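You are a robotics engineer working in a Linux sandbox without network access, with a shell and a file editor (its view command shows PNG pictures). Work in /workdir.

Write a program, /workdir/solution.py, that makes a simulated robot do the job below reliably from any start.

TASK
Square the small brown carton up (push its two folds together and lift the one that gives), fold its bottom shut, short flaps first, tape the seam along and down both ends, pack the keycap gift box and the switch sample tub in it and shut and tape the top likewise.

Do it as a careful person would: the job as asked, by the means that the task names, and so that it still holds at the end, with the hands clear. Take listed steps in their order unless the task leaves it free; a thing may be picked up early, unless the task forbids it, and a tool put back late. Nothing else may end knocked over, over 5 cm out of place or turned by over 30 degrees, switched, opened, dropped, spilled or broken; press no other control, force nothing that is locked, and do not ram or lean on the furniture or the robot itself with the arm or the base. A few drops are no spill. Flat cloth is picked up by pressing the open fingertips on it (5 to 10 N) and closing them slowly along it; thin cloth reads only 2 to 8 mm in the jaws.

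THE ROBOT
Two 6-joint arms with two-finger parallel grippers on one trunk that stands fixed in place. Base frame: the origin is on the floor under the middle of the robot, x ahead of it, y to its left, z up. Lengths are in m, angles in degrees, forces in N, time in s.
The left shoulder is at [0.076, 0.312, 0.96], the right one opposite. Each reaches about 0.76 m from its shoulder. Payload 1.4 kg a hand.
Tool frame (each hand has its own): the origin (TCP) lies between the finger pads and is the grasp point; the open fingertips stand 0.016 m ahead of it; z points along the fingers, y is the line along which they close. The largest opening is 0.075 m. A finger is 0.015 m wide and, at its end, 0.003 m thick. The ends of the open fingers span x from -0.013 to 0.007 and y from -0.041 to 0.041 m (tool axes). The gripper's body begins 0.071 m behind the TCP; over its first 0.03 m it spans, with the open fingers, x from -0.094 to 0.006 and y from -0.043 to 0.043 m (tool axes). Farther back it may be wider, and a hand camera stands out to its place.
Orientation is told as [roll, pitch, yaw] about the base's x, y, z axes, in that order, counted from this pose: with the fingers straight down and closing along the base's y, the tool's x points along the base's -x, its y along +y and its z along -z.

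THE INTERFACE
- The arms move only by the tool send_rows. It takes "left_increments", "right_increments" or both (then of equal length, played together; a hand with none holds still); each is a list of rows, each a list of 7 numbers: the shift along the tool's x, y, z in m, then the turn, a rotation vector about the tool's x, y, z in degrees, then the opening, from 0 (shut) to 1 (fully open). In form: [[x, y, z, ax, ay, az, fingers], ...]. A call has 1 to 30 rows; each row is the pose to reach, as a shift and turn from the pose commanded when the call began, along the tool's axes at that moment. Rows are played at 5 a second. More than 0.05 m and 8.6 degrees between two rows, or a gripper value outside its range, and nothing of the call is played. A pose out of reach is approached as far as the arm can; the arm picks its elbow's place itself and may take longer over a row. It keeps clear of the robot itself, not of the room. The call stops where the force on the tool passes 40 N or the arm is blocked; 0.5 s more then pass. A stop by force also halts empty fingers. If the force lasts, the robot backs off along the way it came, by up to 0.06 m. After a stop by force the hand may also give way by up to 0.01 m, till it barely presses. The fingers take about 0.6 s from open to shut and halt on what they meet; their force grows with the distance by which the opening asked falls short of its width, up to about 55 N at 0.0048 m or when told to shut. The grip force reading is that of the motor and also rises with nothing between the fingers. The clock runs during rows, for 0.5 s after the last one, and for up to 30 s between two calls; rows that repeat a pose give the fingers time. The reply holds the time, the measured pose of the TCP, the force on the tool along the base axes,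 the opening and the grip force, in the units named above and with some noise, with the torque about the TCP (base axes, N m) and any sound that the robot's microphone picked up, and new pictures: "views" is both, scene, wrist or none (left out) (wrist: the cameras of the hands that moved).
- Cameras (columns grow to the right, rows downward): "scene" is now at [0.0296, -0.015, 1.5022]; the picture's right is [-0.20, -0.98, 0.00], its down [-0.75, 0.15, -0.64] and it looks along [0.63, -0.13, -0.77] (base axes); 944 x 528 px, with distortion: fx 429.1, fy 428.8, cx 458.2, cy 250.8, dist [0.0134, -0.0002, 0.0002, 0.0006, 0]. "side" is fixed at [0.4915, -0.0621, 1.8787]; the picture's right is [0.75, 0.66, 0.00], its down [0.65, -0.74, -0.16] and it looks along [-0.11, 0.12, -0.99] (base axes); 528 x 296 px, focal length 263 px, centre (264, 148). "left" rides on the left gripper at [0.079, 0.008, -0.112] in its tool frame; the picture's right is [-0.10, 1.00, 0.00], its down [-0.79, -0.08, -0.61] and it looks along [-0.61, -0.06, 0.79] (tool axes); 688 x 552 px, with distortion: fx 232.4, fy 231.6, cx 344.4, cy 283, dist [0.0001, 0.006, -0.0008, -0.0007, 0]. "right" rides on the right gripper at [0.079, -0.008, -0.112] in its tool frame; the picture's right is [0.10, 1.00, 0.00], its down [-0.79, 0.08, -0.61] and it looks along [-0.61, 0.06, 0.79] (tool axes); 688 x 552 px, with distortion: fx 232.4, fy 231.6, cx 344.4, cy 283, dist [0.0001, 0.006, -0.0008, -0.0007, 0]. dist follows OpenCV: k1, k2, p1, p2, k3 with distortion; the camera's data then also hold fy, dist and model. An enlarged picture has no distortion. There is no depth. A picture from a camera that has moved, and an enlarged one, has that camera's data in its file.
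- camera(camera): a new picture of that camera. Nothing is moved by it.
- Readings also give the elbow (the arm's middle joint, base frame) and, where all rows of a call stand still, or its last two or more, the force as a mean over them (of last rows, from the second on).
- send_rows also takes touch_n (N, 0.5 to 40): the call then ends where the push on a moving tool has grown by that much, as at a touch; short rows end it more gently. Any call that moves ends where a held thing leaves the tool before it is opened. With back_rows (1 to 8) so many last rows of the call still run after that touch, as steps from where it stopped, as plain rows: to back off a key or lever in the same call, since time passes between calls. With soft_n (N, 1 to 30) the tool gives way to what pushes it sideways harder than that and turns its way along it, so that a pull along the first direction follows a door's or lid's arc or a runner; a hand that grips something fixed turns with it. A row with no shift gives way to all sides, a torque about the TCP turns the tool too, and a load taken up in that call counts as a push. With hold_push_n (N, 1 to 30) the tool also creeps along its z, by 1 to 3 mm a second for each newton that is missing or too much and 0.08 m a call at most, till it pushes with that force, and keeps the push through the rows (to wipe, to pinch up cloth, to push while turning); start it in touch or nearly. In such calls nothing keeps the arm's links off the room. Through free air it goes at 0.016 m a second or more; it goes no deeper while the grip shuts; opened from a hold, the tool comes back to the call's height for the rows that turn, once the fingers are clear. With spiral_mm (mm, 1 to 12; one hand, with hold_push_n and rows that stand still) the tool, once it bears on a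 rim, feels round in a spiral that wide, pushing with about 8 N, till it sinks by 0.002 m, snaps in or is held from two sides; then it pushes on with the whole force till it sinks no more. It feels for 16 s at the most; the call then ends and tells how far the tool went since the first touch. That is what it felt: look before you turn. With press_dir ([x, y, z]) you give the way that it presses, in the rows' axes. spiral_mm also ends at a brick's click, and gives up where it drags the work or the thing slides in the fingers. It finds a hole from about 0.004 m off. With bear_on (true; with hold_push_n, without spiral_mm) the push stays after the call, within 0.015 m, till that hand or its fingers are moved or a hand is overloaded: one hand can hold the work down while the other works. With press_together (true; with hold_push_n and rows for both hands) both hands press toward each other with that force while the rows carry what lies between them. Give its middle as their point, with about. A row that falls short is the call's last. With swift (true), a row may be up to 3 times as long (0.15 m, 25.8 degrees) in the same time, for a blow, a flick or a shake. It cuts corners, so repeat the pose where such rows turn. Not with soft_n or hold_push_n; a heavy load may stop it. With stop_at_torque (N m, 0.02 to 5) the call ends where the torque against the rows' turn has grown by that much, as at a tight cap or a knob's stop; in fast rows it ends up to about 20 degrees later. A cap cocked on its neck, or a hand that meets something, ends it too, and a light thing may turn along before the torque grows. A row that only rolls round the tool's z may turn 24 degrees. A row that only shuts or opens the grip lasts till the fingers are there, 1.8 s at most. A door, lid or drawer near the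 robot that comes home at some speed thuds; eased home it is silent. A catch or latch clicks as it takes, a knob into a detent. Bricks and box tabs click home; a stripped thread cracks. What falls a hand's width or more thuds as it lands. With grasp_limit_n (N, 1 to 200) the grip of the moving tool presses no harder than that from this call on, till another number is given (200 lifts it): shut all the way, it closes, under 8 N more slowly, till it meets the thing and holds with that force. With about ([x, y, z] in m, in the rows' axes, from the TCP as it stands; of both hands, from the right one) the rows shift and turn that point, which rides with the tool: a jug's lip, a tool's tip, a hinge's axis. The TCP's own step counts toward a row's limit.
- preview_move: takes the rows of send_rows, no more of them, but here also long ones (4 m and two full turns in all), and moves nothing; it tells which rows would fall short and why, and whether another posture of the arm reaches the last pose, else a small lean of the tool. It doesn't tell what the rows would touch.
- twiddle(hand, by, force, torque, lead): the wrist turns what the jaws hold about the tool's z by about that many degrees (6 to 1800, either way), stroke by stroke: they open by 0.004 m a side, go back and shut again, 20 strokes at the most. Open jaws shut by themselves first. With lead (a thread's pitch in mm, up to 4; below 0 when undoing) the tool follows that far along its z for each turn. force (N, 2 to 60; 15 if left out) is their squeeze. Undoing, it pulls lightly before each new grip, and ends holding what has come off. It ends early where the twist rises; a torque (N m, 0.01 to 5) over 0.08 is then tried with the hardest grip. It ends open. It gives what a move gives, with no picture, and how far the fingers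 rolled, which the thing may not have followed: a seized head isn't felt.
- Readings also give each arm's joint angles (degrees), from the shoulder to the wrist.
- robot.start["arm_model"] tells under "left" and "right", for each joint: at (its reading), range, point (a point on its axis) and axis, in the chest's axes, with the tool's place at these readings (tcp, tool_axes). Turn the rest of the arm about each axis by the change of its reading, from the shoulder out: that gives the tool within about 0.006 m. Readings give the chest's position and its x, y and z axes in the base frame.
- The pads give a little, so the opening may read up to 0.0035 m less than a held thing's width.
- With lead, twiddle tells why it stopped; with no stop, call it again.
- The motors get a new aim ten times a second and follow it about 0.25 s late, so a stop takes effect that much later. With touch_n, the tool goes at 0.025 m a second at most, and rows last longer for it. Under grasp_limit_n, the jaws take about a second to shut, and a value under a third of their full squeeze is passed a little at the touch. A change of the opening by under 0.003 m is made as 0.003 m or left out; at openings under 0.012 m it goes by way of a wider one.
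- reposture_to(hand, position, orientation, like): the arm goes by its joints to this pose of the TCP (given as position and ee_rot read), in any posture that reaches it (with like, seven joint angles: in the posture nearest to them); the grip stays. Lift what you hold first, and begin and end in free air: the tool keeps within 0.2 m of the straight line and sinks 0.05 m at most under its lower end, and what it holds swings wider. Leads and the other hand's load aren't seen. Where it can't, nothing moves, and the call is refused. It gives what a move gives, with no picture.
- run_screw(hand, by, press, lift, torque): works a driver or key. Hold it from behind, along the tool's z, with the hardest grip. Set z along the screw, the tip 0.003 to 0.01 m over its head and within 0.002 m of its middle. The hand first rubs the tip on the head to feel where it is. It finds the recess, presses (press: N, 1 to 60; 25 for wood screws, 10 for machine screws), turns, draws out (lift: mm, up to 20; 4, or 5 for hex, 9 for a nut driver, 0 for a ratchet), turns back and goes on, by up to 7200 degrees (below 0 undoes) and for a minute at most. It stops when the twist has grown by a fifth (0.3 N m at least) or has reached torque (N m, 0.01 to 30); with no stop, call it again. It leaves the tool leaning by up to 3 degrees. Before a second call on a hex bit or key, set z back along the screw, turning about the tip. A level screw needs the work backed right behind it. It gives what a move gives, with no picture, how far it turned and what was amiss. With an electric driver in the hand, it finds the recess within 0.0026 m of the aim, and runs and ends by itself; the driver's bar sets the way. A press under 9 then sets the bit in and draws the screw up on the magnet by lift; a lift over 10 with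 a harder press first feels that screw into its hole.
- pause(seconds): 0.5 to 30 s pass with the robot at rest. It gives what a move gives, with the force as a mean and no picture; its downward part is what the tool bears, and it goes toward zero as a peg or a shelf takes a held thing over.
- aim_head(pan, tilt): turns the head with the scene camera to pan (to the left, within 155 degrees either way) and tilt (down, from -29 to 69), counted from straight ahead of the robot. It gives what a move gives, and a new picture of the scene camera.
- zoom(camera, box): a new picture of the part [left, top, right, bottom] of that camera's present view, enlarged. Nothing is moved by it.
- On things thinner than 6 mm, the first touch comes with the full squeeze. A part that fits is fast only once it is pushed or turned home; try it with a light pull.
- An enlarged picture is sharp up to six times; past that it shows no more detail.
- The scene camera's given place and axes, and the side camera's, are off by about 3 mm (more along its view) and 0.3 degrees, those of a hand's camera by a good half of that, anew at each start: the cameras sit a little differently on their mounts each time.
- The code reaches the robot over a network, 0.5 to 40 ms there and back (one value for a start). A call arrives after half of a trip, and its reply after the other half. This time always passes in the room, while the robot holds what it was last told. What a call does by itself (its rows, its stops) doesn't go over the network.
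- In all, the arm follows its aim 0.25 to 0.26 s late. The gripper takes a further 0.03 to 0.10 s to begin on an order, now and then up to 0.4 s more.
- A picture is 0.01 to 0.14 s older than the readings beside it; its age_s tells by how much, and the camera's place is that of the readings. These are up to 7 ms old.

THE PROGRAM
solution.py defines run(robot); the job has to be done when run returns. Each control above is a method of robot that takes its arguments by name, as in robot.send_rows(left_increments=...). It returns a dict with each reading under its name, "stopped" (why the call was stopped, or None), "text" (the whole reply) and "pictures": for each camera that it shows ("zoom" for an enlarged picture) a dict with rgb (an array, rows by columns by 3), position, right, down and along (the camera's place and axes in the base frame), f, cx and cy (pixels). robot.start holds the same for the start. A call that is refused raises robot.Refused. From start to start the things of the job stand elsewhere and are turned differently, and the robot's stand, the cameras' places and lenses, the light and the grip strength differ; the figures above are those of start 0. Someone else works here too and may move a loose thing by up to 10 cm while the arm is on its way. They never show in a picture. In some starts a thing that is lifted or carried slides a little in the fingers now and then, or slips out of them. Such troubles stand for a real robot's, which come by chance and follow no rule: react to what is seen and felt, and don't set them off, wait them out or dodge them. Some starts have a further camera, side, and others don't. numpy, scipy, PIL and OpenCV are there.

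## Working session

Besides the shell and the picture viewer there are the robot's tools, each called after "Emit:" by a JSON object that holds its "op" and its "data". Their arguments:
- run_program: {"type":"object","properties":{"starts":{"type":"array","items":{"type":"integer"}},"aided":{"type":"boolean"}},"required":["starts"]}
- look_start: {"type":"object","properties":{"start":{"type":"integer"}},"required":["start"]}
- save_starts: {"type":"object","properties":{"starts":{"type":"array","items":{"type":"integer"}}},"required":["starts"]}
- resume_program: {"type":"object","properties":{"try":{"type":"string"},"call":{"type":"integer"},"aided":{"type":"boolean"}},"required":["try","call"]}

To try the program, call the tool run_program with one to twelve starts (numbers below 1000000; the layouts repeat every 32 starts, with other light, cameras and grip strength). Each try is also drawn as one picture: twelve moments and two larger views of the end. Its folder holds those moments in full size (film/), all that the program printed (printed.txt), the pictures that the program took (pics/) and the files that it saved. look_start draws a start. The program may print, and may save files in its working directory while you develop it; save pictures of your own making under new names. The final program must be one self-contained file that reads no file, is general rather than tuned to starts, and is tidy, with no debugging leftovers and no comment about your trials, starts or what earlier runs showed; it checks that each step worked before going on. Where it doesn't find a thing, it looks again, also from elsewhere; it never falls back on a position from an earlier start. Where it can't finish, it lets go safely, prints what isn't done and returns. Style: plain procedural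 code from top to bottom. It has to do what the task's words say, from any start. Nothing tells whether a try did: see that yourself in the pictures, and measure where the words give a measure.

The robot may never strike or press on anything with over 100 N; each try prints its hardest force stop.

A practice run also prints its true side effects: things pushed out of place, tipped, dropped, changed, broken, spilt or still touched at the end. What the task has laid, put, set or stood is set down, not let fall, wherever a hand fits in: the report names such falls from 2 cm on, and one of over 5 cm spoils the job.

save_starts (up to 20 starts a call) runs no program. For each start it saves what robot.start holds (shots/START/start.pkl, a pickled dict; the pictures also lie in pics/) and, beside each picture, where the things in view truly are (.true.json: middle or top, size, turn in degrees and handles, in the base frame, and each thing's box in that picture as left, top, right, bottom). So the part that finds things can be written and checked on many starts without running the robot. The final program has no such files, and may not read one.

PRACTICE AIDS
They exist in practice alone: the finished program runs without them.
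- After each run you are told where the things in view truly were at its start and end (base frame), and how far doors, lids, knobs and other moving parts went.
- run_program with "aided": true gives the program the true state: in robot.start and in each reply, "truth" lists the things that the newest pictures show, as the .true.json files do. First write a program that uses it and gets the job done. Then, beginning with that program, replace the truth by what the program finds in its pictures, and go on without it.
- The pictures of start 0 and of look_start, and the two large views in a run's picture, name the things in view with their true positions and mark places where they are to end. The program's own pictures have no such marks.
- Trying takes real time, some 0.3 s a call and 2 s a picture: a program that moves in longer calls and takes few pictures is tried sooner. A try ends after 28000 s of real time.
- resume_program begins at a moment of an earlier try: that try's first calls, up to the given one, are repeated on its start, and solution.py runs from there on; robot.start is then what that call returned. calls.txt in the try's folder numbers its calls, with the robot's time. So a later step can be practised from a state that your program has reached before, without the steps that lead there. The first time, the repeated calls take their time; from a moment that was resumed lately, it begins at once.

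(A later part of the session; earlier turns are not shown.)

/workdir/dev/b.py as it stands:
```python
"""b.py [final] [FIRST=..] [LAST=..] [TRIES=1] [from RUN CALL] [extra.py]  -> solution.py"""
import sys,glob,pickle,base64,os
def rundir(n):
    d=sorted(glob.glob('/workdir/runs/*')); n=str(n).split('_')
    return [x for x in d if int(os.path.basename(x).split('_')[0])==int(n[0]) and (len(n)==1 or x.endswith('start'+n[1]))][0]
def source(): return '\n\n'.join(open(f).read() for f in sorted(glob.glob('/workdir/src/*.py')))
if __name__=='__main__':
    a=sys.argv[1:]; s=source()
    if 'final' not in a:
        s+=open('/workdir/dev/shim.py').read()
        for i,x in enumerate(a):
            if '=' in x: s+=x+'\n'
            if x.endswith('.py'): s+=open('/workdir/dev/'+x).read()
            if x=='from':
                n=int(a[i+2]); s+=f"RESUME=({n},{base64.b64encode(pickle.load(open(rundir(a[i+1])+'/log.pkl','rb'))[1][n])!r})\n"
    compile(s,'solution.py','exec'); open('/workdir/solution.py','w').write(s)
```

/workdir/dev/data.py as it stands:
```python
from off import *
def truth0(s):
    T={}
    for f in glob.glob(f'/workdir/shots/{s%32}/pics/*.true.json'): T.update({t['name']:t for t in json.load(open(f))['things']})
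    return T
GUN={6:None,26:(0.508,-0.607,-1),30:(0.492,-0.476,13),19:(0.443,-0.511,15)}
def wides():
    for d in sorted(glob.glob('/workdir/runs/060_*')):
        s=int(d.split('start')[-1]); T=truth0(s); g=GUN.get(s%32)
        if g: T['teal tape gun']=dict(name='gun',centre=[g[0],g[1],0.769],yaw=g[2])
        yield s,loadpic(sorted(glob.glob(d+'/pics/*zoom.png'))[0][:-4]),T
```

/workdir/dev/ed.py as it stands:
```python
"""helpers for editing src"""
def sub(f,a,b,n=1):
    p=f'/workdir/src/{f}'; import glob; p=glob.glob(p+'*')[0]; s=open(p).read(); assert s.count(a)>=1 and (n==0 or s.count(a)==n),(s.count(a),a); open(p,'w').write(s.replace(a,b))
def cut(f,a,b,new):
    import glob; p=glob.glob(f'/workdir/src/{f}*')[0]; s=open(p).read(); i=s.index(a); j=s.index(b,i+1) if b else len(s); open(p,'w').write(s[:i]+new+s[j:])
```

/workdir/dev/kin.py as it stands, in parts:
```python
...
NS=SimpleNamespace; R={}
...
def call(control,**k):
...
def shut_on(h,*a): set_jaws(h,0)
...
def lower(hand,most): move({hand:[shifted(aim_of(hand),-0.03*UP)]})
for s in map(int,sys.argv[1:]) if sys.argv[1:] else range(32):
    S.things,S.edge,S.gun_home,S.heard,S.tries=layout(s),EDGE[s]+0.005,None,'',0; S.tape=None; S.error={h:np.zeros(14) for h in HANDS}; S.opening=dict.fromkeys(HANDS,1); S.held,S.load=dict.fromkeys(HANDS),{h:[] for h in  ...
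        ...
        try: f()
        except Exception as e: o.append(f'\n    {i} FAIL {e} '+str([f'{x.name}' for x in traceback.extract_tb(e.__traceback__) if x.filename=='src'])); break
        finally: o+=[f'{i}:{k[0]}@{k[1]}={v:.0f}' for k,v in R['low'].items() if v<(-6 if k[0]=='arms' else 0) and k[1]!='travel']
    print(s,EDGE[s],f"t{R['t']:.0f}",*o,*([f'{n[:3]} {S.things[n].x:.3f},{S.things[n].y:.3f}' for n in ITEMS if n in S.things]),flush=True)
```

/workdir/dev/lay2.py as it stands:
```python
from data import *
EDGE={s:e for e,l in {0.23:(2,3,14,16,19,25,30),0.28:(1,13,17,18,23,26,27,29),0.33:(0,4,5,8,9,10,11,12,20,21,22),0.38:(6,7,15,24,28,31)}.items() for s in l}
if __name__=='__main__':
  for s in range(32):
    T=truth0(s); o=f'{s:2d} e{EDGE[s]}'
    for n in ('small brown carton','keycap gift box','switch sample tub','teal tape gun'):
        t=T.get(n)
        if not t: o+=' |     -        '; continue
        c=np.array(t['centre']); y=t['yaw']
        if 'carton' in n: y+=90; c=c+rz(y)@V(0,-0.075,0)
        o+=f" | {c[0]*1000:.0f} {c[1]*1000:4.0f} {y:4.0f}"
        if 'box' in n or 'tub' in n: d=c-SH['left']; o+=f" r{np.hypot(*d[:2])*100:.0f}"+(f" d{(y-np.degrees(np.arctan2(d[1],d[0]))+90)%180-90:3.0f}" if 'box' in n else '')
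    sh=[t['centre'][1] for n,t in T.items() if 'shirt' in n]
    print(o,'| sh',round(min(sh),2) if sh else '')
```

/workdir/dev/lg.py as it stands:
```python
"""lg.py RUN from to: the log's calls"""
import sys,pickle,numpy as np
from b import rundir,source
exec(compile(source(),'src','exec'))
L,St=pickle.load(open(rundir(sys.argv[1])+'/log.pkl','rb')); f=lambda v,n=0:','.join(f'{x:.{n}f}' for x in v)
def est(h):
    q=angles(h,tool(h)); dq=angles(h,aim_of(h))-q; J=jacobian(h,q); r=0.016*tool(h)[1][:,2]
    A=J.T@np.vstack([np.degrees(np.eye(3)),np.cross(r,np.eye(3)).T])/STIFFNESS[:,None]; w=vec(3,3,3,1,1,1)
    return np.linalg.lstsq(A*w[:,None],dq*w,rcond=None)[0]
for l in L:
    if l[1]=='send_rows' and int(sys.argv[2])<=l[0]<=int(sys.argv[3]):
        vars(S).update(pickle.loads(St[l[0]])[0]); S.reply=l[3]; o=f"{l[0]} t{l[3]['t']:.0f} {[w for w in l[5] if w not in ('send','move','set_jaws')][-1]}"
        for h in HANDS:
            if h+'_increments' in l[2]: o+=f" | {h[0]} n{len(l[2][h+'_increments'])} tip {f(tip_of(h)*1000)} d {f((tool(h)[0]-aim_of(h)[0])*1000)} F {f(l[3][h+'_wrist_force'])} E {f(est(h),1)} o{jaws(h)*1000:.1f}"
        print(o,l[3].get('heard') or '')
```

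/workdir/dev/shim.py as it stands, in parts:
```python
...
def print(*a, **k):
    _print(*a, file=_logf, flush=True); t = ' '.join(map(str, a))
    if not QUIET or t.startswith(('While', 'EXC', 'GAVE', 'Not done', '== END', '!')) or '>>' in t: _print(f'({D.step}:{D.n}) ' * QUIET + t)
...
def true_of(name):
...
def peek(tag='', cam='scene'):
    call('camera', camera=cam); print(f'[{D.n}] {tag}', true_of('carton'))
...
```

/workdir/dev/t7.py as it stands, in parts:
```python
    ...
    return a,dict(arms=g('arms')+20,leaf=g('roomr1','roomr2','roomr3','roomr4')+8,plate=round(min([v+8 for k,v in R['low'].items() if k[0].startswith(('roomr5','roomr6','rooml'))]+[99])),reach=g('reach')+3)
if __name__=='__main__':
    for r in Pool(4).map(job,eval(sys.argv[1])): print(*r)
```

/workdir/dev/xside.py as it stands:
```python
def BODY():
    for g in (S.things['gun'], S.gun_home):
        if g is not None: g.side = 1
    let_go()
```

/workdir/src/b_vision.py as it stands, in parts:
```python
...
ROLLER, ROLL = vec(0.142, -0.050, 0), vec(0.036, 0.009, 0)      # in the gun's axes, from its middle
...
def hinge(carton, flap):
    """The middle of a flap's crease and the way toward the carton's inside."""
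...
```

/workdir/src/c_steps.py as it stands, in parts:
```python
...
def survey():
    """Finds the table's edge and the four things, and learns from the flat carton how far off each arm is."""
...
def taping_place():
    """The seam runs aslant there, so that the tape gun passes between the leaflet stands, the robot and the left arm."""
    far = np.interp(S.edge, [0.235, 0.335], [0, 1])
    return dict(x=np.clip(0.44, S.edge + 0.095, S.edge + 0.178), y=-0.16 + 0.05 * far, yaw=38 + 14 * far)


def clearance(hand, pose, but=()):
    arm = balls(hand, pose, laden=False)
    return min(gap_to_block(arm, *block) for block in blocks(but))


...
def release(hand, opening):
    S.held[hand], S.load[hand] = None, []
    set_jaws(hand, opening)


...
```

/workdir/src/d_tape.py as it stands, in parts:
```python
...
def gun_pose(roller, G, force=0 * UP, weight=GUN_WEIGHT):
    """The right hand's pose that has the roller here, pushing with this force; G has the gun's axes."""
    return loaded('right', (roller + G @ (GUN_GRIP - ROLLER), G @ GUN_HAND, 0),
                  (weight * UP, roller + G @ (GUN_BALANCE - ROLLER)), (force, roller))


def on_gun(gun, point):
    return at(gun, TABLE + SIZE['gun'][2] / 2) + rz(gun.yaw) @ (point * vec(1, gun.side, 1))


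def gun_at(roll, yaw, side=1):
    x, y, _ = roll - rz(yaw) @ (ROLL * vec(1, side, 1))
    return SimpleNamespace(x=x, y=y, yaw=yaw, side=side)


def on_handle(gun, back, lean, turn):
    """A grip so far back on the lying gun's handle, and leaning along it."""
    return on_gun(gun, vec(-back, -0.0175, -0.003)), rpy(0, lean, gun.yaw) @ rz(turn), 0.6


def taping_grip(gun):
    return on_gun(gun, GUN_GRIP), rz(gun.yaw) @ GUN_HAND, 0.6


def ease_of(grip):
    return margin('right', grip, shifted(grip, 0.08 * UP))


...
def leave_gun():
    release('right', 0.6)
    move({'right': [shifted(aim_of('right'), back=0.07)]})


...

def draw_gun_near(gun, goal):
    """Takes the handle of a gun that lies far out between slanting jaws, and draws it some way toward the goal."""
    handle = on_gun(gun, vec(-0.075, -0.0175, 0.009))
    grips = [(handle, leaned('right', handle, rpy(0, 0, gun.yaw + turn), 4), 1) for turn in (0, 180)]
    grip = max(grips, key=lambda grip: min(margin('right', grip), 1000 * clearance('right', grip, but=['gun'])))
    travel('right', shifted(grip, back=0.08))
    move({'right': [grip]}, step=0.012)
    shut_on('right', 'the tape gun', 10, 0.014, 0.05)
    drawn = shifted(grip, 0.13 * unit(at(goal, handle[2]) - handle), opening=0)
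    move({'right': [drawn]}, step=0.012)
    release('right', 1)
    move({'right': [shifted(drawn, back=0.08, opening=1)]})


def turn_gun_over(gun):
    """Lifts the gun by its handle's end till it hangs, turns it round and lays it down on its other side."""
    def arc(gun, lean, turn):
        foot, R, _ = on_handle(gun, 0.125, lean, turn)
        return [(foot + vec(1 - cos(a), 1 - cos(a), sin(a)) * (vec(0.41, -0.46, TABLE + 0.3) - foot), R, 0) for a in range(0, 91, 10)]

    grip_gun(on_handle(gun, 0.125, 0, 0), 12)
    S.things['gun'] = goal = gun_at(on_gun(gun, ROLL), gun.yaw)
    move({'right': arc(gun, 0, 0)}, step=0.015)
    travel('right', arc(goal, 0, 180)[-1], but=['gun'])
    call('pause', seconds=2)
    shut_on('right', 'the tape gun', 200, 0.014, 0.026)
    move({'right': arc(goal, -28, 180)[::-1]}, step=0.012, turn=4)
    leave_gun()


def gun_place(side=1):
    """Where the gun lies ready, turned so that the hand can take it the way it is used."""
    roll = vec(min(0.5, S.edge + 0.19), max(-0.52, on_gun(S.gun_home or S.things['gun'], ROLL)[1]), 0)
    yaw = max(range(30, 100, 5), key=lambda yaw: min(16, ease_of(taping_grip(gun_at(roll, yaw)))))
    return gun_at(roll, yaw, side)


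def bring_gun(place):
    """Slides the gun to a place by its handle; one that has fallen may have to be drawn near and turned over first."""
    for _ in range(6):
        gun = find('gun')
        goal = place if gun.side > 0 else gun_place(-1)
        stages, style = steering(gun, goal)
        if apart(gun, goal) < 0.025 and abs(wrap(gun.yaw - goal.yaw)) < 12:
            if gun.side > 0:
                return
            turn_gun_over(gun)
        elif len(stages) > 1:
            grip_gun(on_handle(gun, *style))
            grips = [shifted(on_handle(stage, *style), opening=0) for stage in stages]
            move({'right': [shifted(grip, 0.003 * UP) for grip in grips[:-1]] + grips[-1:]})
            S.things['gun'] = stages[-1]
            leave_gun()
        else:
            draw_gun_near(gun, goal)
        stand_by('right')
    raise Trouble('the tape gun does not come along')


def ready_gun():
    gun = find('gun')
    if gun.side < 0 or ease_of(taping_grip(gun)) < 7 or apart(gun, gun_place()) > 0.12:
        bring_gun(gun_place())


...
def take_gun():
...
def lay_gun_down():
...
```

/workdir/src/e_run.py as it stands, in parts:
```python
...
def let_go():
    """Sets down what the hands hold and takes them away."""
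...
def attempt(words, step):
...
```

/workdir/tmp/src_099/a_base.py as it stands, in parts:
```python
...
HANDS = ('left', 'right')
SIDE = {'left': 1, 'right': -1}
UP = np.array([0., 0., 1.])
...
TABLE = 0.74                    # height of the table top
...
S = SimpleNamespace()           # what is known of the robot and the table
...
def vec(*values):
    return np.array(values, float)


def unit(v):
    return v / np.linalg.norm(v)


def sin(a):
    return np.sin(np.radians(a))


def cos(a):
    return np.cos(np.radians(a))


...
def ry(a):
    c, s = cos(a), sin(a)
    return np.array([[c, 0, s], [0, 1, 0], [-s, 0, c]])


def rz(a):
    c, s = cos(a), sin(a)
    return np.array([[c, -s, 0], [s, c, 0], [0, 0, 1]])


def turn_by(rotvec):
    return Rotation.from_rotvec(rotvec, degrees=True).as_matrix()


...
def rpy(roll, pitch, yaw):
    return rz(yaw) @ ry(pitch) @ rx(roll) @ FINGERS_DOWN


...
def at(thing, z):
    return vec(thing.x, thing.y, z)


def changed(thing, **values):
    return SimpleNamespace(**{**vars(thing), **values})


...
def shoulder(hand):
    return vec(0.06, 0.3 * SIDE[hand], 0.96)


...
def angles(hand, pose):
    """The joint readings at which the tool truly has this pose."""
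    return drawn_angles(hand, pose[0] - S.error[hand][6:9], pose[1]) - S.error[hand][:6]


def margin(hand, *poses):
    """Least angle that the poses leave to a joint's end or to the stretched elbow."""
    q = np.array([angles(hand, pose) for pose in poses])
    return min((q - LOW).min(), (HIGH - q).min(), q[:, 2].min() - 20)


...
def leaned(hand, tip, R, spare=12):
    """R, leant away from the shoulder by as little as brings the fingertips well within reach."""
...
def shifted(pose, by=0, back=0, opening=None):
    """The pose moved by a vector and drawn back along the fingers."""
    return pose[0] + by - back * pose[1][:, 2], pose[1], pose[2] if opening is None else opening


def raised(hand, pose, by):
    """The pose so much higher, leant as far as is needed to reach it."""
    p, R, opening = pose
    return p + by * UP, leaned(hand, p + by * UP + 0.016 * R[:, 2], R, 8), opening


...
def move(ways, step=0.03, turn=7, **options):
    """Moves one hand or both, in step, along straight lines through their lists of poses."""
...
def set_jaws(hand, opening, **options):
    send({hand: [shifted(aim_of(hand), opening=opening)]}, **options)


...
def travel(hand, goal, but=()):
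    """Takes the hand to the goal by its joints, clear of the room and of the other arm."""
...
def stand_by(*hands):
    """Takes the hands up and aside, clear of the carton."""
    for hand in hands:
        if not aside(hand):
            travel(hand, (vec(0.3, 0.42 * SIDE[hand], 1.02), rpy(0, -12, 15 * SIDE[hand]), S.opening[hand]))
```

```bash
cd /workdir/dev; python3 lg.py 102_101 250 256 | cut -c1-200; cat > kg.py <<'E'
"""kg.py: kinematic check of the fallen gun's recovery"""
import sys
args=sys.argv[1:]; sys.argv=sys.argv[:1]
s=open('kin.py').read(); exec(s[:s.index("for s in map(int")])
def setup(edge,x,y,yaw,side):
    S.edge=edge+0.005; S.error={h:np.zeros(14) for h in HANDS}; S.opening=dict.fromkeys(HANDS,1); S.held,S.load=dict.fromkeys(HANDS),{h:[] for h in HANDS}; S.heard=''; S.tries=1
    S.things={'carton':NS(**taping_place(),lying=False,sealed=False,shear=90,far=50,near=50,left=92,right=92),'gun':NS(x=x,y=y,yaw=yaw,side=side)}
    S.gun_home=NS(x=edge+0.23,y=-0.55,yaw=5,side=1)
    S.sent={h:(vec(0.17,0.58*SIDE[h],1.03),rpy(0,-10,65*SIDE[h])) for h in HANDS}; R['t']=0; R['low']={}; R['i']=7; R['acts']=[]
_dg=draw_gun_near
def draw_gun_near(gun,goal):
    R['acts'].append('D'); _dg(gun,goal)
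    h=on_gun(gun, vec(-0.075, -0.0175, 0.009)); d=0.13*unit(at(goal,h[2])-h); S.things['gun']=changed(gun,x=gun.x+d[0],y=gun.y+d[1])
_tg=turn_gun_over
def turn_gun_over(gun): R['acts'].append('T'); _tg(gun)
_gg=grip_gun
def grip_gun(*a): R['acts'].append('g'); _gg(*a)
def go(*case):
    setup(*case); o=''
    try: ready_gun()
    except Exception as e: o=f'FAIL {e} '+str([f'{x.name}' for x in traceback.extract_tb(e.__traceback__) if x.filename=='src'])
    g=S.things['gun']
    print(case,''.join(R['acts']),f'-> {g.x:.3f},{g.y:.3f} y{g.yaw:.0f}',o,*[f'{k[0]}@{k[1]}={v:.0f}' for k,v in R['low'].items() if v<-3 and k[1]!='travel'],flush=True)
if __name__=='__main__':
    if args and args[0]=='rand':
        G=np.random.default_rng(int(args[1]))
        for _ in range(int(args[2])):
            e=float(G.choice([.23,.28,.33,.38])); go(e,round(G.uniform(e+0.08,min(.7,e+.33)),2),round(G.uniform(-.65,-.38),2),round(G.uniform(-180,180)),int(G.choice([1,-1])))
    else:
        go(.33,.692,-.409,110,1); go(.23,.461,-.443,125,-1)
E
python3 kg.py
```

```text
252 t531 travel | r n17 tip 690,-462,826 d -1,1,2 F -8,2,1 E 1.9,0.0,-2.0 o75.0 
254 t535 back_away | r n3 tip 670,-456,850 d -0,1,-1 F 5,-1,-1 E -0.2,-0.0,0.4 o75.0 
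255 t536 back_away | r n3 tip 651,-452,876 d 0,0,-1 F 6,-2,-1 E -1.0,0.1,1.0 o75.0 
256 t538 travel | r n10 tip 305,-421,1005 d 1,-0,1 F 2,0,0 E -0.0,-0.1,-1.4 o75.0 
(0.33, 0.692, -0.409, 110, 1) D -> 0.692,-0.409 y110 FAIL the right hand cannot reach ['ready_gun', 'bring_gun', 'draw_gun_near', 'move', 'send', 'check'] reachr@draw_gun_near=-15 roomr3b21/37@draw_gun_near=-7 roomr2b14/37@draw_gun_near=-10 roomr1b14/37@draw_gun_near=-18
(0.23, 0.461, -0.443, 125, -1) gTg -> 0.398,-0.546 y30 FAIL the right hand cannot reach ['ready_gun', 'bring_gun', 'turn_gun_over', 'move', 'send', 'check'] reachr@turn_gun_over=-19
```

```bash
cd /workdir/dev; cat > t1.py <<'E'
from kg import *
np.set_printoptions(precision=1,suppress=True,linewidth=200)
setup(.33,.692,-.409,110,1); gun=S.things['gun']
handle = on_gun(gun, vec(-0.075, -0.0175, 0.009))
for turn in (0,180):
    R=leaned('right', handle, rpy(0, 0, gun.yaw + turn), 4); g=(handle,R,1)
    print(turn,angles('right',g),margin('right',g),clearance('right',g,but=['gun']),np.degrees(np.arccos(-R[2,2])))
setup(.23,.461,-.443,125,-1); gun=gun_place(-1); print(gun)
for yaw in (30,45,60,75,90):
  gun=gun_at(on_gun(gun,ROLL),yaw,-1); goal=gun_at(on_gun(gun,ROLL),yaw)
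  print(yaw,[round(margin('right',on_handle(gun,0.125,l,0))) for l in (-28,-15,0,15)],[round(margin('right',on_handle(goal,0.125,l,180))) for l in (-28,-15,0,15)],[round(margin('right',(vec(.41,-.46,TABLE+.3),on_handle(goal,0.125,l,t)[1]))) for l,t in ((0,0),(0,180),(-28,180))])
E
python3 t1.py
```

```text
0 [ -10.9   88.    10.3   47.8   92.  -121.5] -9.68505891718564 -0.018644394566950773 33.8671875
180 [-17.9  87.8   8.1  39.1  87.5  53.1] -11.899494715237557 -0.009954682610667785 45.00000000000001
namespace(x=np.float64(0.38932308546376027), y=np.float64(-0.53020577136594), yaw=30, side=-1)
30 [29, 36, 42, 49] [40, 34, 28, 21] [-16, -6, 7]
45 [12, 19, 26, 32] [26, 33, 39, 36] [-13, -7, 6]
60 [-3, 4, 11, 16] [-23, 10, 28, 39] [-10, -9, -6]
75 [-15, -9, -4, 0] [-84, -49, -12, 31] [-8, -11, -21]
90 [-47, -21, -17, -14] [-135, -92, -47, 2] [-7, -14, -48]
```

```bash
cd /workdir/dev; cat > e_.py <<'E'
from ed import *
cut('d','def draw_gun_near','def bring_gun','''def draw_gun_near(gun, goal):
    """Takes the handle of a gun that lies far out between slanting jaws, and draws it some way toward the goal."""
    handle = on_gun(gun, vec(-0.075, -0.0175, 0.009))
    axis = unit(np.cross(handle - shoulder('right'), UP))
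    grips = [(handle, turn_by(lean * axis) @ rpy(0, 0, gun.yaw + turn), 1) for lean in range(0, 66, 5) for turn in (0, 180)]
    grip = max(grips, key=lambda grip: min(3, margin('right', grip, shifted(grip, back=0.08))))
    travel('right', shifted(grip, back=0.08))
    move({'right': [grip]}, step=0.012)
    shut_on('right', 'the tape gun', 10, 0.014, 0.05)
    drawn = shifted(grip, 0.13 * unit(at(goal, handle[2]) - handle), opening=0)
    move({'right': [drawn]}, step=0.012)
    release('right', 1)
    move({'right': [shifted(drawn, back=0.08, opening=1)]})


def turn_gun_over(gun):
    """Lifts the gun by its handle till it hangs, turns it round and lays it down on its other side."""
    def arc(gun, lean, turn):
        foot, R, _ = on_handle(gun, 0.1, lean, turn)
        rise = at(gun, TABLE + 0.275) - foot
        return [raised('right', (foot + (1 - cos(a)) * rise * vec(1, 1, 0), R, 0), sin(a) * rise[2]) for a in range(0, 91, 10)]

    grip_gun(on_handle(gun, 0.1, 0, 0), 15)
    S.things['gun'] = goal = gun_at(on_gun(gun, ROLL), gun.yaw)
    move({'right': arc(gun, 0, 0)}, step=0.015)
    move({'right': [arc(goal, 0, turn)[-1] for turn in range(0, -181, -20)]}, turn=5)
    call('pause', seconds=2)
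    shut_on('right', 'the tape gun', 200, 0.014, 0.026)
    move({'right': arc(goal, -22, 180)[::-1]}, step=0.012, turn=4)
    leave_gun()


def gun_place(side=1):
    """Where the gun lies ready, turned so that the hand can take it the way it is used, or can turn it over."""
    roll = vec(min(0.5, S.edge + 0.19), max(-0.52, on_gun(S.gun_home or S.things['gun'], ROLL)[1]), 0)
    yaw = max(range(30, 100, 5), key=lambda yaw: min(16, ease_of(taping_grip(gun_at(roll, yaw)))))
    return gun_at(roll, yaw) if side > 0 else gun_at(vec(roll[0], -0.46, 0), 55, -1)


''')
E
python3 e_.py; python3 kg.py; cat > t1.py <<'E'
from kg import *
np.set_printoptions(precision=0,suppress=True,linewidth=200)
for e in (.23,.28,.33,.38):
  setup(e,.461,-.443,125,-1); gun=gun_place(-1); goal=gun_at(on_gun(gun,ROLL),gun.yaw)
  def arc(gun, lean, turn):
        foot, R, _ = on_handle(gun, 0.1, lean, turn)
        rise = at(gun, TABLE + 0.275) - foot
        return [raised('right', (foot + (1 - cos(a)) * rise * vec(1, 1, 0), R, 0), sin(a) * rise[2]) for a in range(0, 91, 10)]
  print(e,margin('right',*arc(gun,0,0)),margin('right',*arc(goal,-22,180)))
  for t in (0,90,-90,180): p=arc(goal,0,t)[-1]; print('  ',t,angles('right',p),round(np.degrees(np.arccos(-p[1][2,2]))))
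E
python3 t1.py
```

```text
(0.33, 0.692, -0.409, 110, 1) DDg -> 0.476,-0.548 y35  roomr3b21/37@draw_gun_near=-5 roomr2b14/37@draw_gun_near=-10 roomr1b14/37@draw_gun_near=-19
(0.23, 0.461, -0.443, 125, -1) gTg -> 0.412,-0.495 y55 FAIL the right hand cannot reach ['ready_gun', 'bring_gun', 'turn_gun_over', 'move', 'send', 'check'] reachr@turn_gun_over=-65
0.23 3.953183119349603 3.9073017616991024
   0 [-23.  27.  63.  84.  91. -78.] 6
   90 [-30.  33.  53.  84.  90.   5.] 10
   -90 [ -28.   18.   76.   84.   90. -173.] 2
   180 [-35.  25.  66.  84.  89.  90.] 5
0.28 3.6869622106541016 3.690702219531076
   0 [-20.  36.  50.  85.  91. -75.] 10
   90 [-27.  42.  38.  85.  90.   8.] 15
   -90 [ -25.   26.   65.   84.   90. -170.] 5
   180 [-32.  33.  54.  84.  89.  93.] 8
0.33 3.4388634492957095 3.5524308200573955
   0 [-19.  41.  42.  85.  91. -74.] 12
   90 [-26.  48.  28.  87.  90.  10.] 18
   -90 [ -23.   31.   59.   84.   90. -168.] 6
   180 [-30.  38.  48.  85.  89.  95.] 10
0.38 3.4388634492957095 3.5524308200573955
   0 [-19.  41.  42.  85.  91. -74.] 12
   90 [-26.  48.  28.  87.  90.  10.] 18
   -90 [ -23.   31.   59.   84.   90. -168.] 6
   180 [-30.  38.  48.  85.  89.  95.] 10
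```

```bash
cd /workdir/dev; sed -i 's/for turn in range(0, -181, -20)\]/for turn in range(0, 181, 20)]/' ../src/d_tape.py; python3 kg.py; (python3 kg.py rand 1 20 > ../tmp/k1.txt & python3 kg.py rand 2 20 > ../tmp/k2.txt; wait); cat ../tmp/k1.txt ../tmp/k2.txt | cut -c1-230;  python3 b.py LAST=7 from 99_101 239 xside.py
```

```text
(0.33, 0.692, -0.409, 110, 1) DDg -> 0.476,-0.548 y35  roomr3b21/37@draw_gun_near=-5 roomr2b14/37@draw_gun_near=-10 roomr1b14/37@draw_gun_near=-19
(0.23, 0.461, -0.443, 125, -1) gTgg -> 0.398,-0.546 y30 
(0.28, 0.6, -0.61, 162, -1) DDgTgg -> 0.448,-0.546 y30  roomr1b14/37@draw_gun_near=-38
(0.23, 0.42, -0.43, -33, 1) g -> 0.398,-0.546 y30 
(0.33, 0.42, -0.45, 14, -1) gTgg -> 0.476,-0.548 y35 
(0.38, 0.65, -0.57, -17, 1) g -> 0.476,-0.548 y35 
(0.38, 0.56, -0.6, -86, 1) g -> 0.476,-0.548 y35 
(0.23, 0.38, -0.52, 173, -1) gTgg -> 0.398,-0.546 y30 
(0.33, 0.59, -0.5, -80, -1) gTgg -> 0.476,-0.548 y35 
(0.33, 0.65, -0.51, -138, 1) DDg -> 0.476,-0.548 y35  roomr2b9/37@draw_gun_near=-5 roomr1b4/37@draw_gun_near=-21 roomr1b9/37@draw_gun_near=-4
(0.28, 0.55, -0.48, 150, -1) DgTgg -> 0.448,-0.546 y30  roomr1b14/37@draw_gun_near=-14
(0.28, 0.49, -0.53, -158, 1) gDg -> 0.448,-0.546 y-330  roomr2b13/37@bring_gun=-4 roomr2b13/37@release=-6
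(0.28, 0.57, -0.49, -86, -1) gTgg -> 0.448,-0.546 y30  roomr4b25/37@grip_gun=-13 roomr4b25/37@bring_gun=-6
(0.28, 0.49, -0.51, 91, -1) gTgg -> 0.448,-0.546 y30 
(0.23, 0.51, -0.47, 103, 1) g -> 0.398,-0.546 y30  roomr4b25/37@grip_gun=-20 roomr4b25/37@bring_gun=-17
(0.38, 0.65, -0.6, -151, 1) DDgDg -> 0.476,-0.548 y-325  roomr1b4/37@draw_gun_near=-8
(0.23, 0.53, -0.41, -10, -1) gTgg -> 0.398,-0.546 y30 
(0.33, 0.41, -0.48, 79, 1)  -> 0.410,-0.480 y79 
(0.28, 0.43, -0.59, 50, -1) gTgg -> 0.448,-0.546 y30 
(0.38, 0.69, -0.61, -6, -1) gTgg -> 0.476,-0.548 y35 
(0.28, 0.47, -0.49, -171, -1) gTgg -> 0.448,-0.546 y-330 
(0.28, 0.59, -0.43, 139, -1) DgTgg -> 0.448,-0.546 y30  roomr2b19/37@draw_gun_near=-17 roomr1b14/37@draw_gun_near=-35
(0.38, 0.53, -0.43, -147, 1) gDgDg -> 0.476,-0.548 y-325 
(0.28, 0.54, -0.6, -160, -1) DgTgg -> 0.448,-0.546 y-330  roomr1b4/37@draw_gun_near=-15 roomr1b19/37@draw_gun_near=-11
(0.33, 0.57, -0.5, -126, 1) Dg -> 0.476,-0.548 y35 
(0.33, 0.58, -0.54, 48, 1) Dg -> 0.476,-0.548 y35 
(0.38, 0.62, -0.54, -113, -1) DgTgg -> 0.476,-0.548 y35 
(0.28, 0.49, -0.41, 99, 1) g -> 0.448,-0.546 y30 
(0.38, 0.68, -0.52, 70, 1) DDg -> 0.476,-0.548 y35 
(0.33, 0.44, -0.6, 138, 1) Dg -> 0.476,-0.548 y35 
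(0.33, 0.62, -0.48, -34, -1) gTgg -> 0.476,-0.548 y35 
(0.33, 0.56, -0.42, -22, -1) gTgg -> 0.476,-0.548 y35 
(0.28, 0.51, -0.43, -1, -1) gTgg -> 0.448,-0.546 y30 
(0.23, 0.39, -0.51, -102, -1) gTgg -> 0.398,-0.546 y30 
(0.28, 0.37, -0.46, -16, 1) g -> 0.448,-0.546 y30  roomr5b1/37@grip_gun=-7 roomr5b1/37@bring_gun=-7
(0.28, 0.57, -0.55, 171, -1) DgTgg -> 0.448,-0.546 y30  roomr1b14/37@draw_gun_near=-34
(0.38, 0.64, -0.54, -109, -1) DDgTgg -> 0.476,-0.548 y35 
(0.38, 0.5, -0.49, -139, 1) gg -> 0.476,-0.548 y35 
(0.23, 0.52, -0.62, -18, 1) g -> 0.398,-0.546 y30 
(0.33, 0.57, -0.51, 157, 1) Dg -> 0.476,-0.548 y35 
(0.38, 0.6, -0.48, 2, -1) gTgg -> 0.476,-0.548 y35 
(0.33, 0.47, -0.46, 20, -1) gTgg -> 0.476,-0.548 y35 
```

Emit:
{"op": "resume_program", "data": {"try": "099_start101", "call": 239, "aided": true}}

```text
start 101: the program ran to its end; ended at 633 s after 39 calls; force stops 0; side effects: parcel gun on the floor; picture: runs/103_start101/film.png
truly, at the start (base frame, m): small brown carton middle [0.459, -0.102, 0.742], turned -75.0 degrees; keycap gift box middle [0.511, 0.098, 0.758], turned -6.0 degrees; small brown carton inside top [0.416, -0.114, 0.818], turned -75.0 degrees; switch sample tub middle [0.359, 0.152, 0.761], turned 39.0 degrees; small brown carton front bottom flap middle [0.373, -0.125, 0.742], turned to 0.0 degrees (shut 90.0, open 0.0); small brown carton left bottom flap middle [0.368, -0.09, 0.748], turned to 0.0 degrees (shut 90.0, open 0.0); folded green t-shirt middle [0.486, 0.464, 0.77], turned -89.0 degrees; small brown carton back bottom flap middle [0.411, -0.27, 0.751], turned to 0.0 degrees (shut 90.0, open 0.0); small brown carton left wall middle [0.45, -0.068, 0.748], turned to 2.0 degrees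 (shut 90.0, open 0.0); folded green t-shirt middle [0.483, 0.455, 0.75], turned -91.0 degrees; small brown carton back wall middle [0.497, -0.247, 0.751], turned to 178.0 degrees (shut 90.0, open 0.0); small brown carton left top flap middle [0.532, -0.046, 0.748], turned to 0.0 degrees (shut 90.0, open 0.0); small brown carton front top flap middle [0.545, -0.079, 0.742], turned to 0.0 degrees (shut 90.0, open 0.0); small brown carton back top flap middle [0.583, -0.224, 0.751], turned to 0.0 degrees (shut 90.0, open 0.0); green t-shirt middle [0.554, 0.8, 0.742], its own corners (two of the hem, then the upper outer ends) [[0.372, 0.665, 0.742], [0.372, 0.934, 0.745], [0.642, 1.009, 0.743], [0.642, 0.591, 0.743]], the middle of its top edge [0.715, 0.8, 0.742], 100% lying open; macro pad leaflet middle [0.771, -0.25, 0.873], turned 90.0 degrees
truly, at the end (base frame, m): small brown carton middle [0.342, -0.038, 0.866], turned -65.0 degrees; keycap gift box middle [0.393, 0.268, 0.758], turned 1.0 degrees; small brown carton inside top [0.412, -0.006, 0.911], turned -65.0 degrees; switch sample tub middle [0.521, 0.273, 0.761], turned 39.0 degrees; small brown carton right wall middle [0.46, -0.111, 0.866], turned to 87.4 degrees (shut 90.0, open 0.0); small brown carton right bottom flap middle [0.445, -0.075, 0.912], turned to 92.5 degrees (shut 90.0, open 0.0); small brown carton front bottom flap middle [0.37, -0.026, 0.94], turned to 53.3 degrees (shut 90.0, open 0.0); small brown carton right top flap middle [0.46, -0.111, 0.782], turned to 0.0 degrees (shut 90.0, open 0.0); folded green t-shirt middle [0.486, 0.464, 0.77], turned -89.0 degrees; folded green t-shirt middle [0.483, 0.455, 0.75], turned -91.0 degrees
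truly, parts that move: small brown carton front bottom flap turns from 90 (shut) to 0 (open) degrees: 0 at the start, 0 to 90.4 on the way, 53.3 at the end; small brown carton left bottom flap turns from 90 (shut) to 0 (open) degrees: 0 at the start, 0 to 91.7 on the way, 91.6 at the end; small brown carton back bottom flap turns from 90 (shut) to 0 (open) degrees: 0 at the start, 0 to 90.4 on the way, 53.3 at the end; small brown carton left wall turns from 90 (shut) to 0 (open) degrees: 2 at the start, 2 to 87.5 on the way, 87.4 at the end; small brown carton back wall turns from 90 (shut) to 0 (open) degrees: 178 at the start, 92.5 to 178 on the way, 92.6 at the end; small brown carton left top flap turns from 90 (shut) to 0 (open) degrees: 0 at the start, 0 to 1.2 on the way, 1.2 at the end; small brown carton front top flap turns from 90 (shut) to 0 (open) degrees: 0 at the start, -1.4 to 0 on the way, -1 at the end; small brown carton back top flap turns from 90 (shut) to 0 (open) degrees: 0 at the start, 0 to 5.3 on the way, 1.4 at the end
[246] >> ['right hand out of reach, approached as far as the arm can: row 7 (row 7: the arm is stretched; short by 0.011 m and 3.0 degrees)']
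While letting go: the right hand fell short.
While letting go: the right hand cannot reach.
== 7 [248] t506 shutting and taping the bottom
[249] gun 411,-653 y44 v.45 e.20 c.28 T 261,-419,995 y164 t33
[252] gun 575,-635 y1 v1.00 e.34 c.01 T 138,-551,1006 y114 t31
[253] gun 806,-166 y88 v1.00 e.54 c.02 T 138,-551,1006 y114 t31
[253] gun 619,-298 y-90 v1.00 e.61 c.00 T 138,-551,1006 y114 t31
[253] gun 797,-301 y255 v1.00 e.54 c.01 T 138,-551,1006 y114 t31
[253] gun 803,-83 y268 v1.00 e.57 c.01 T 138,-551,1006 y114 t31
[255] w gun 435,-531 y74 v.13 e.83 c.03 T 254,-427,989 y149 t29
While shutting and taping the bottom: the gun is not to be seen.
[258] gun 447,-655 y48 v.30 e.29 c.01
[260] gun 570,-491 y77 v1.00 e.28 c.00
[261] gun 795,-181 y81 v1.00 e.52 c.02
[261] gun 622,-278 y-88 v1.00 e.56 c.01
[261] gun 799,-302 y255 v1.00 e.56 c.01
[261] gun 788,-297 y257 v1.00 e.59 c.01
[263] w gun 507,-574 y1 v.08 e.88 c.02
While shutting and taping the bottom: the gun is not to be seen.
[265] gun 452,-655 y45 v.31 e.20 c.01
[267] gun 574,-636 y1 v1.00 e.32 c.01
[268] gun 794,-120 y91 v1.00 e.55 c.03
[268] gun 812,-302 y-85 v1.00 e.57 c.01
[268] gun 796,-302 y254 v1.00 e.52 c.01
[268] gun 802,-81 y267 v1.00 e.59 c.02
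[270] w gun 472,-634 y5 v.15 e.66 c.01
While shutting and taping the bottom: the gun is not to be seen.
[272] gun 438,-645 y44 v.29 e.31 c.01
[274] gun 536,-636 y1 v1.00 e.32 c.01
[275] gun 805,-167 y88 v1.00 e.52 c.02
[275] gun 803,-299 y-90 v1.00 e.56 c.01
[275] gun 779,-229 y104 v1.00 e.54 c.01
[275] gun 788,-295 y256 v1.00 e.59 c.01
[277] w gun 471,-631 y6 v.15 e.67 c.01
While shutting and taping the bottom: the gun is not to be seen.
GAVE UP
```

```bash
cd /workdir/dev; cat > xdrop.py <<'E'
def BODY():
    global send
    S.tries = 0; survey(); ready_gun(); take_gun()
    flat = S.things['carton']; carton = changed(flat, **taping_place(), lying=False, shear=90, far=90, near=90, left=90, right=90)
    Q, top = rz(carton.yaw + 90), at(carton, hinge(carton, 'far')[0][2] + 0.002)
    G = Q @ ry(8) @ np.array([[0, -1, 0], [0, 0, 1], [-1, 0, 0]]); S.things['carton'] = carton
    _s = send; k = np.random.default_rng(int(abs(flat.x) * 1e6)).uniform(0.1, 1)
    def send(rows, **o):
        n = int(k * len(rows['right'])); print('! drop at', n, 'of', len(rows['right']), rows['right'][min(n, len(rows['right']) - 1)][0].round(2))
        _s({'right': rows['right'][:n] + [shifted(p, opening=0.5) for p in rows['right'][n - 1:n + 3]]}, **o)
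    travel('right', gun_pose(top + Q @ vec(-0.1375, 0, 0.03), G), but=['gun']); send = _s; S.things['carton'] = flat
    set_jaws('right', 1); let_go()
    print('! recovered', attempt('readying', ready_gun)); S.tries = 0
    print('! again', attempt('taking', lambda: (take_gun(), lay_gun_down(), stand_by('right'))), attempt('back', put_gun_back))
    peek(); print('! end', true_of('gun'), S.gun_home.x, S.gun_home.y, S.gun_home.yaw)
for _n in ('draw_gun_near', 'turn_gun_over', 'grip_gun'):
    globals()[_n] = (lambda f, n: lambda *a: (print('!', n, *(f'{getattr(S.things["gun"], k):.3f}' for k in ('x', 'y', 'yaw', 'side'))) if n != 'grip_gun' else 0, f(*a))[1])(globals()[_n], _n)
E
python3 b.py QUIET=1 FIRST=1 LAST=0 xdrop.py
```

```text
(no output)
```

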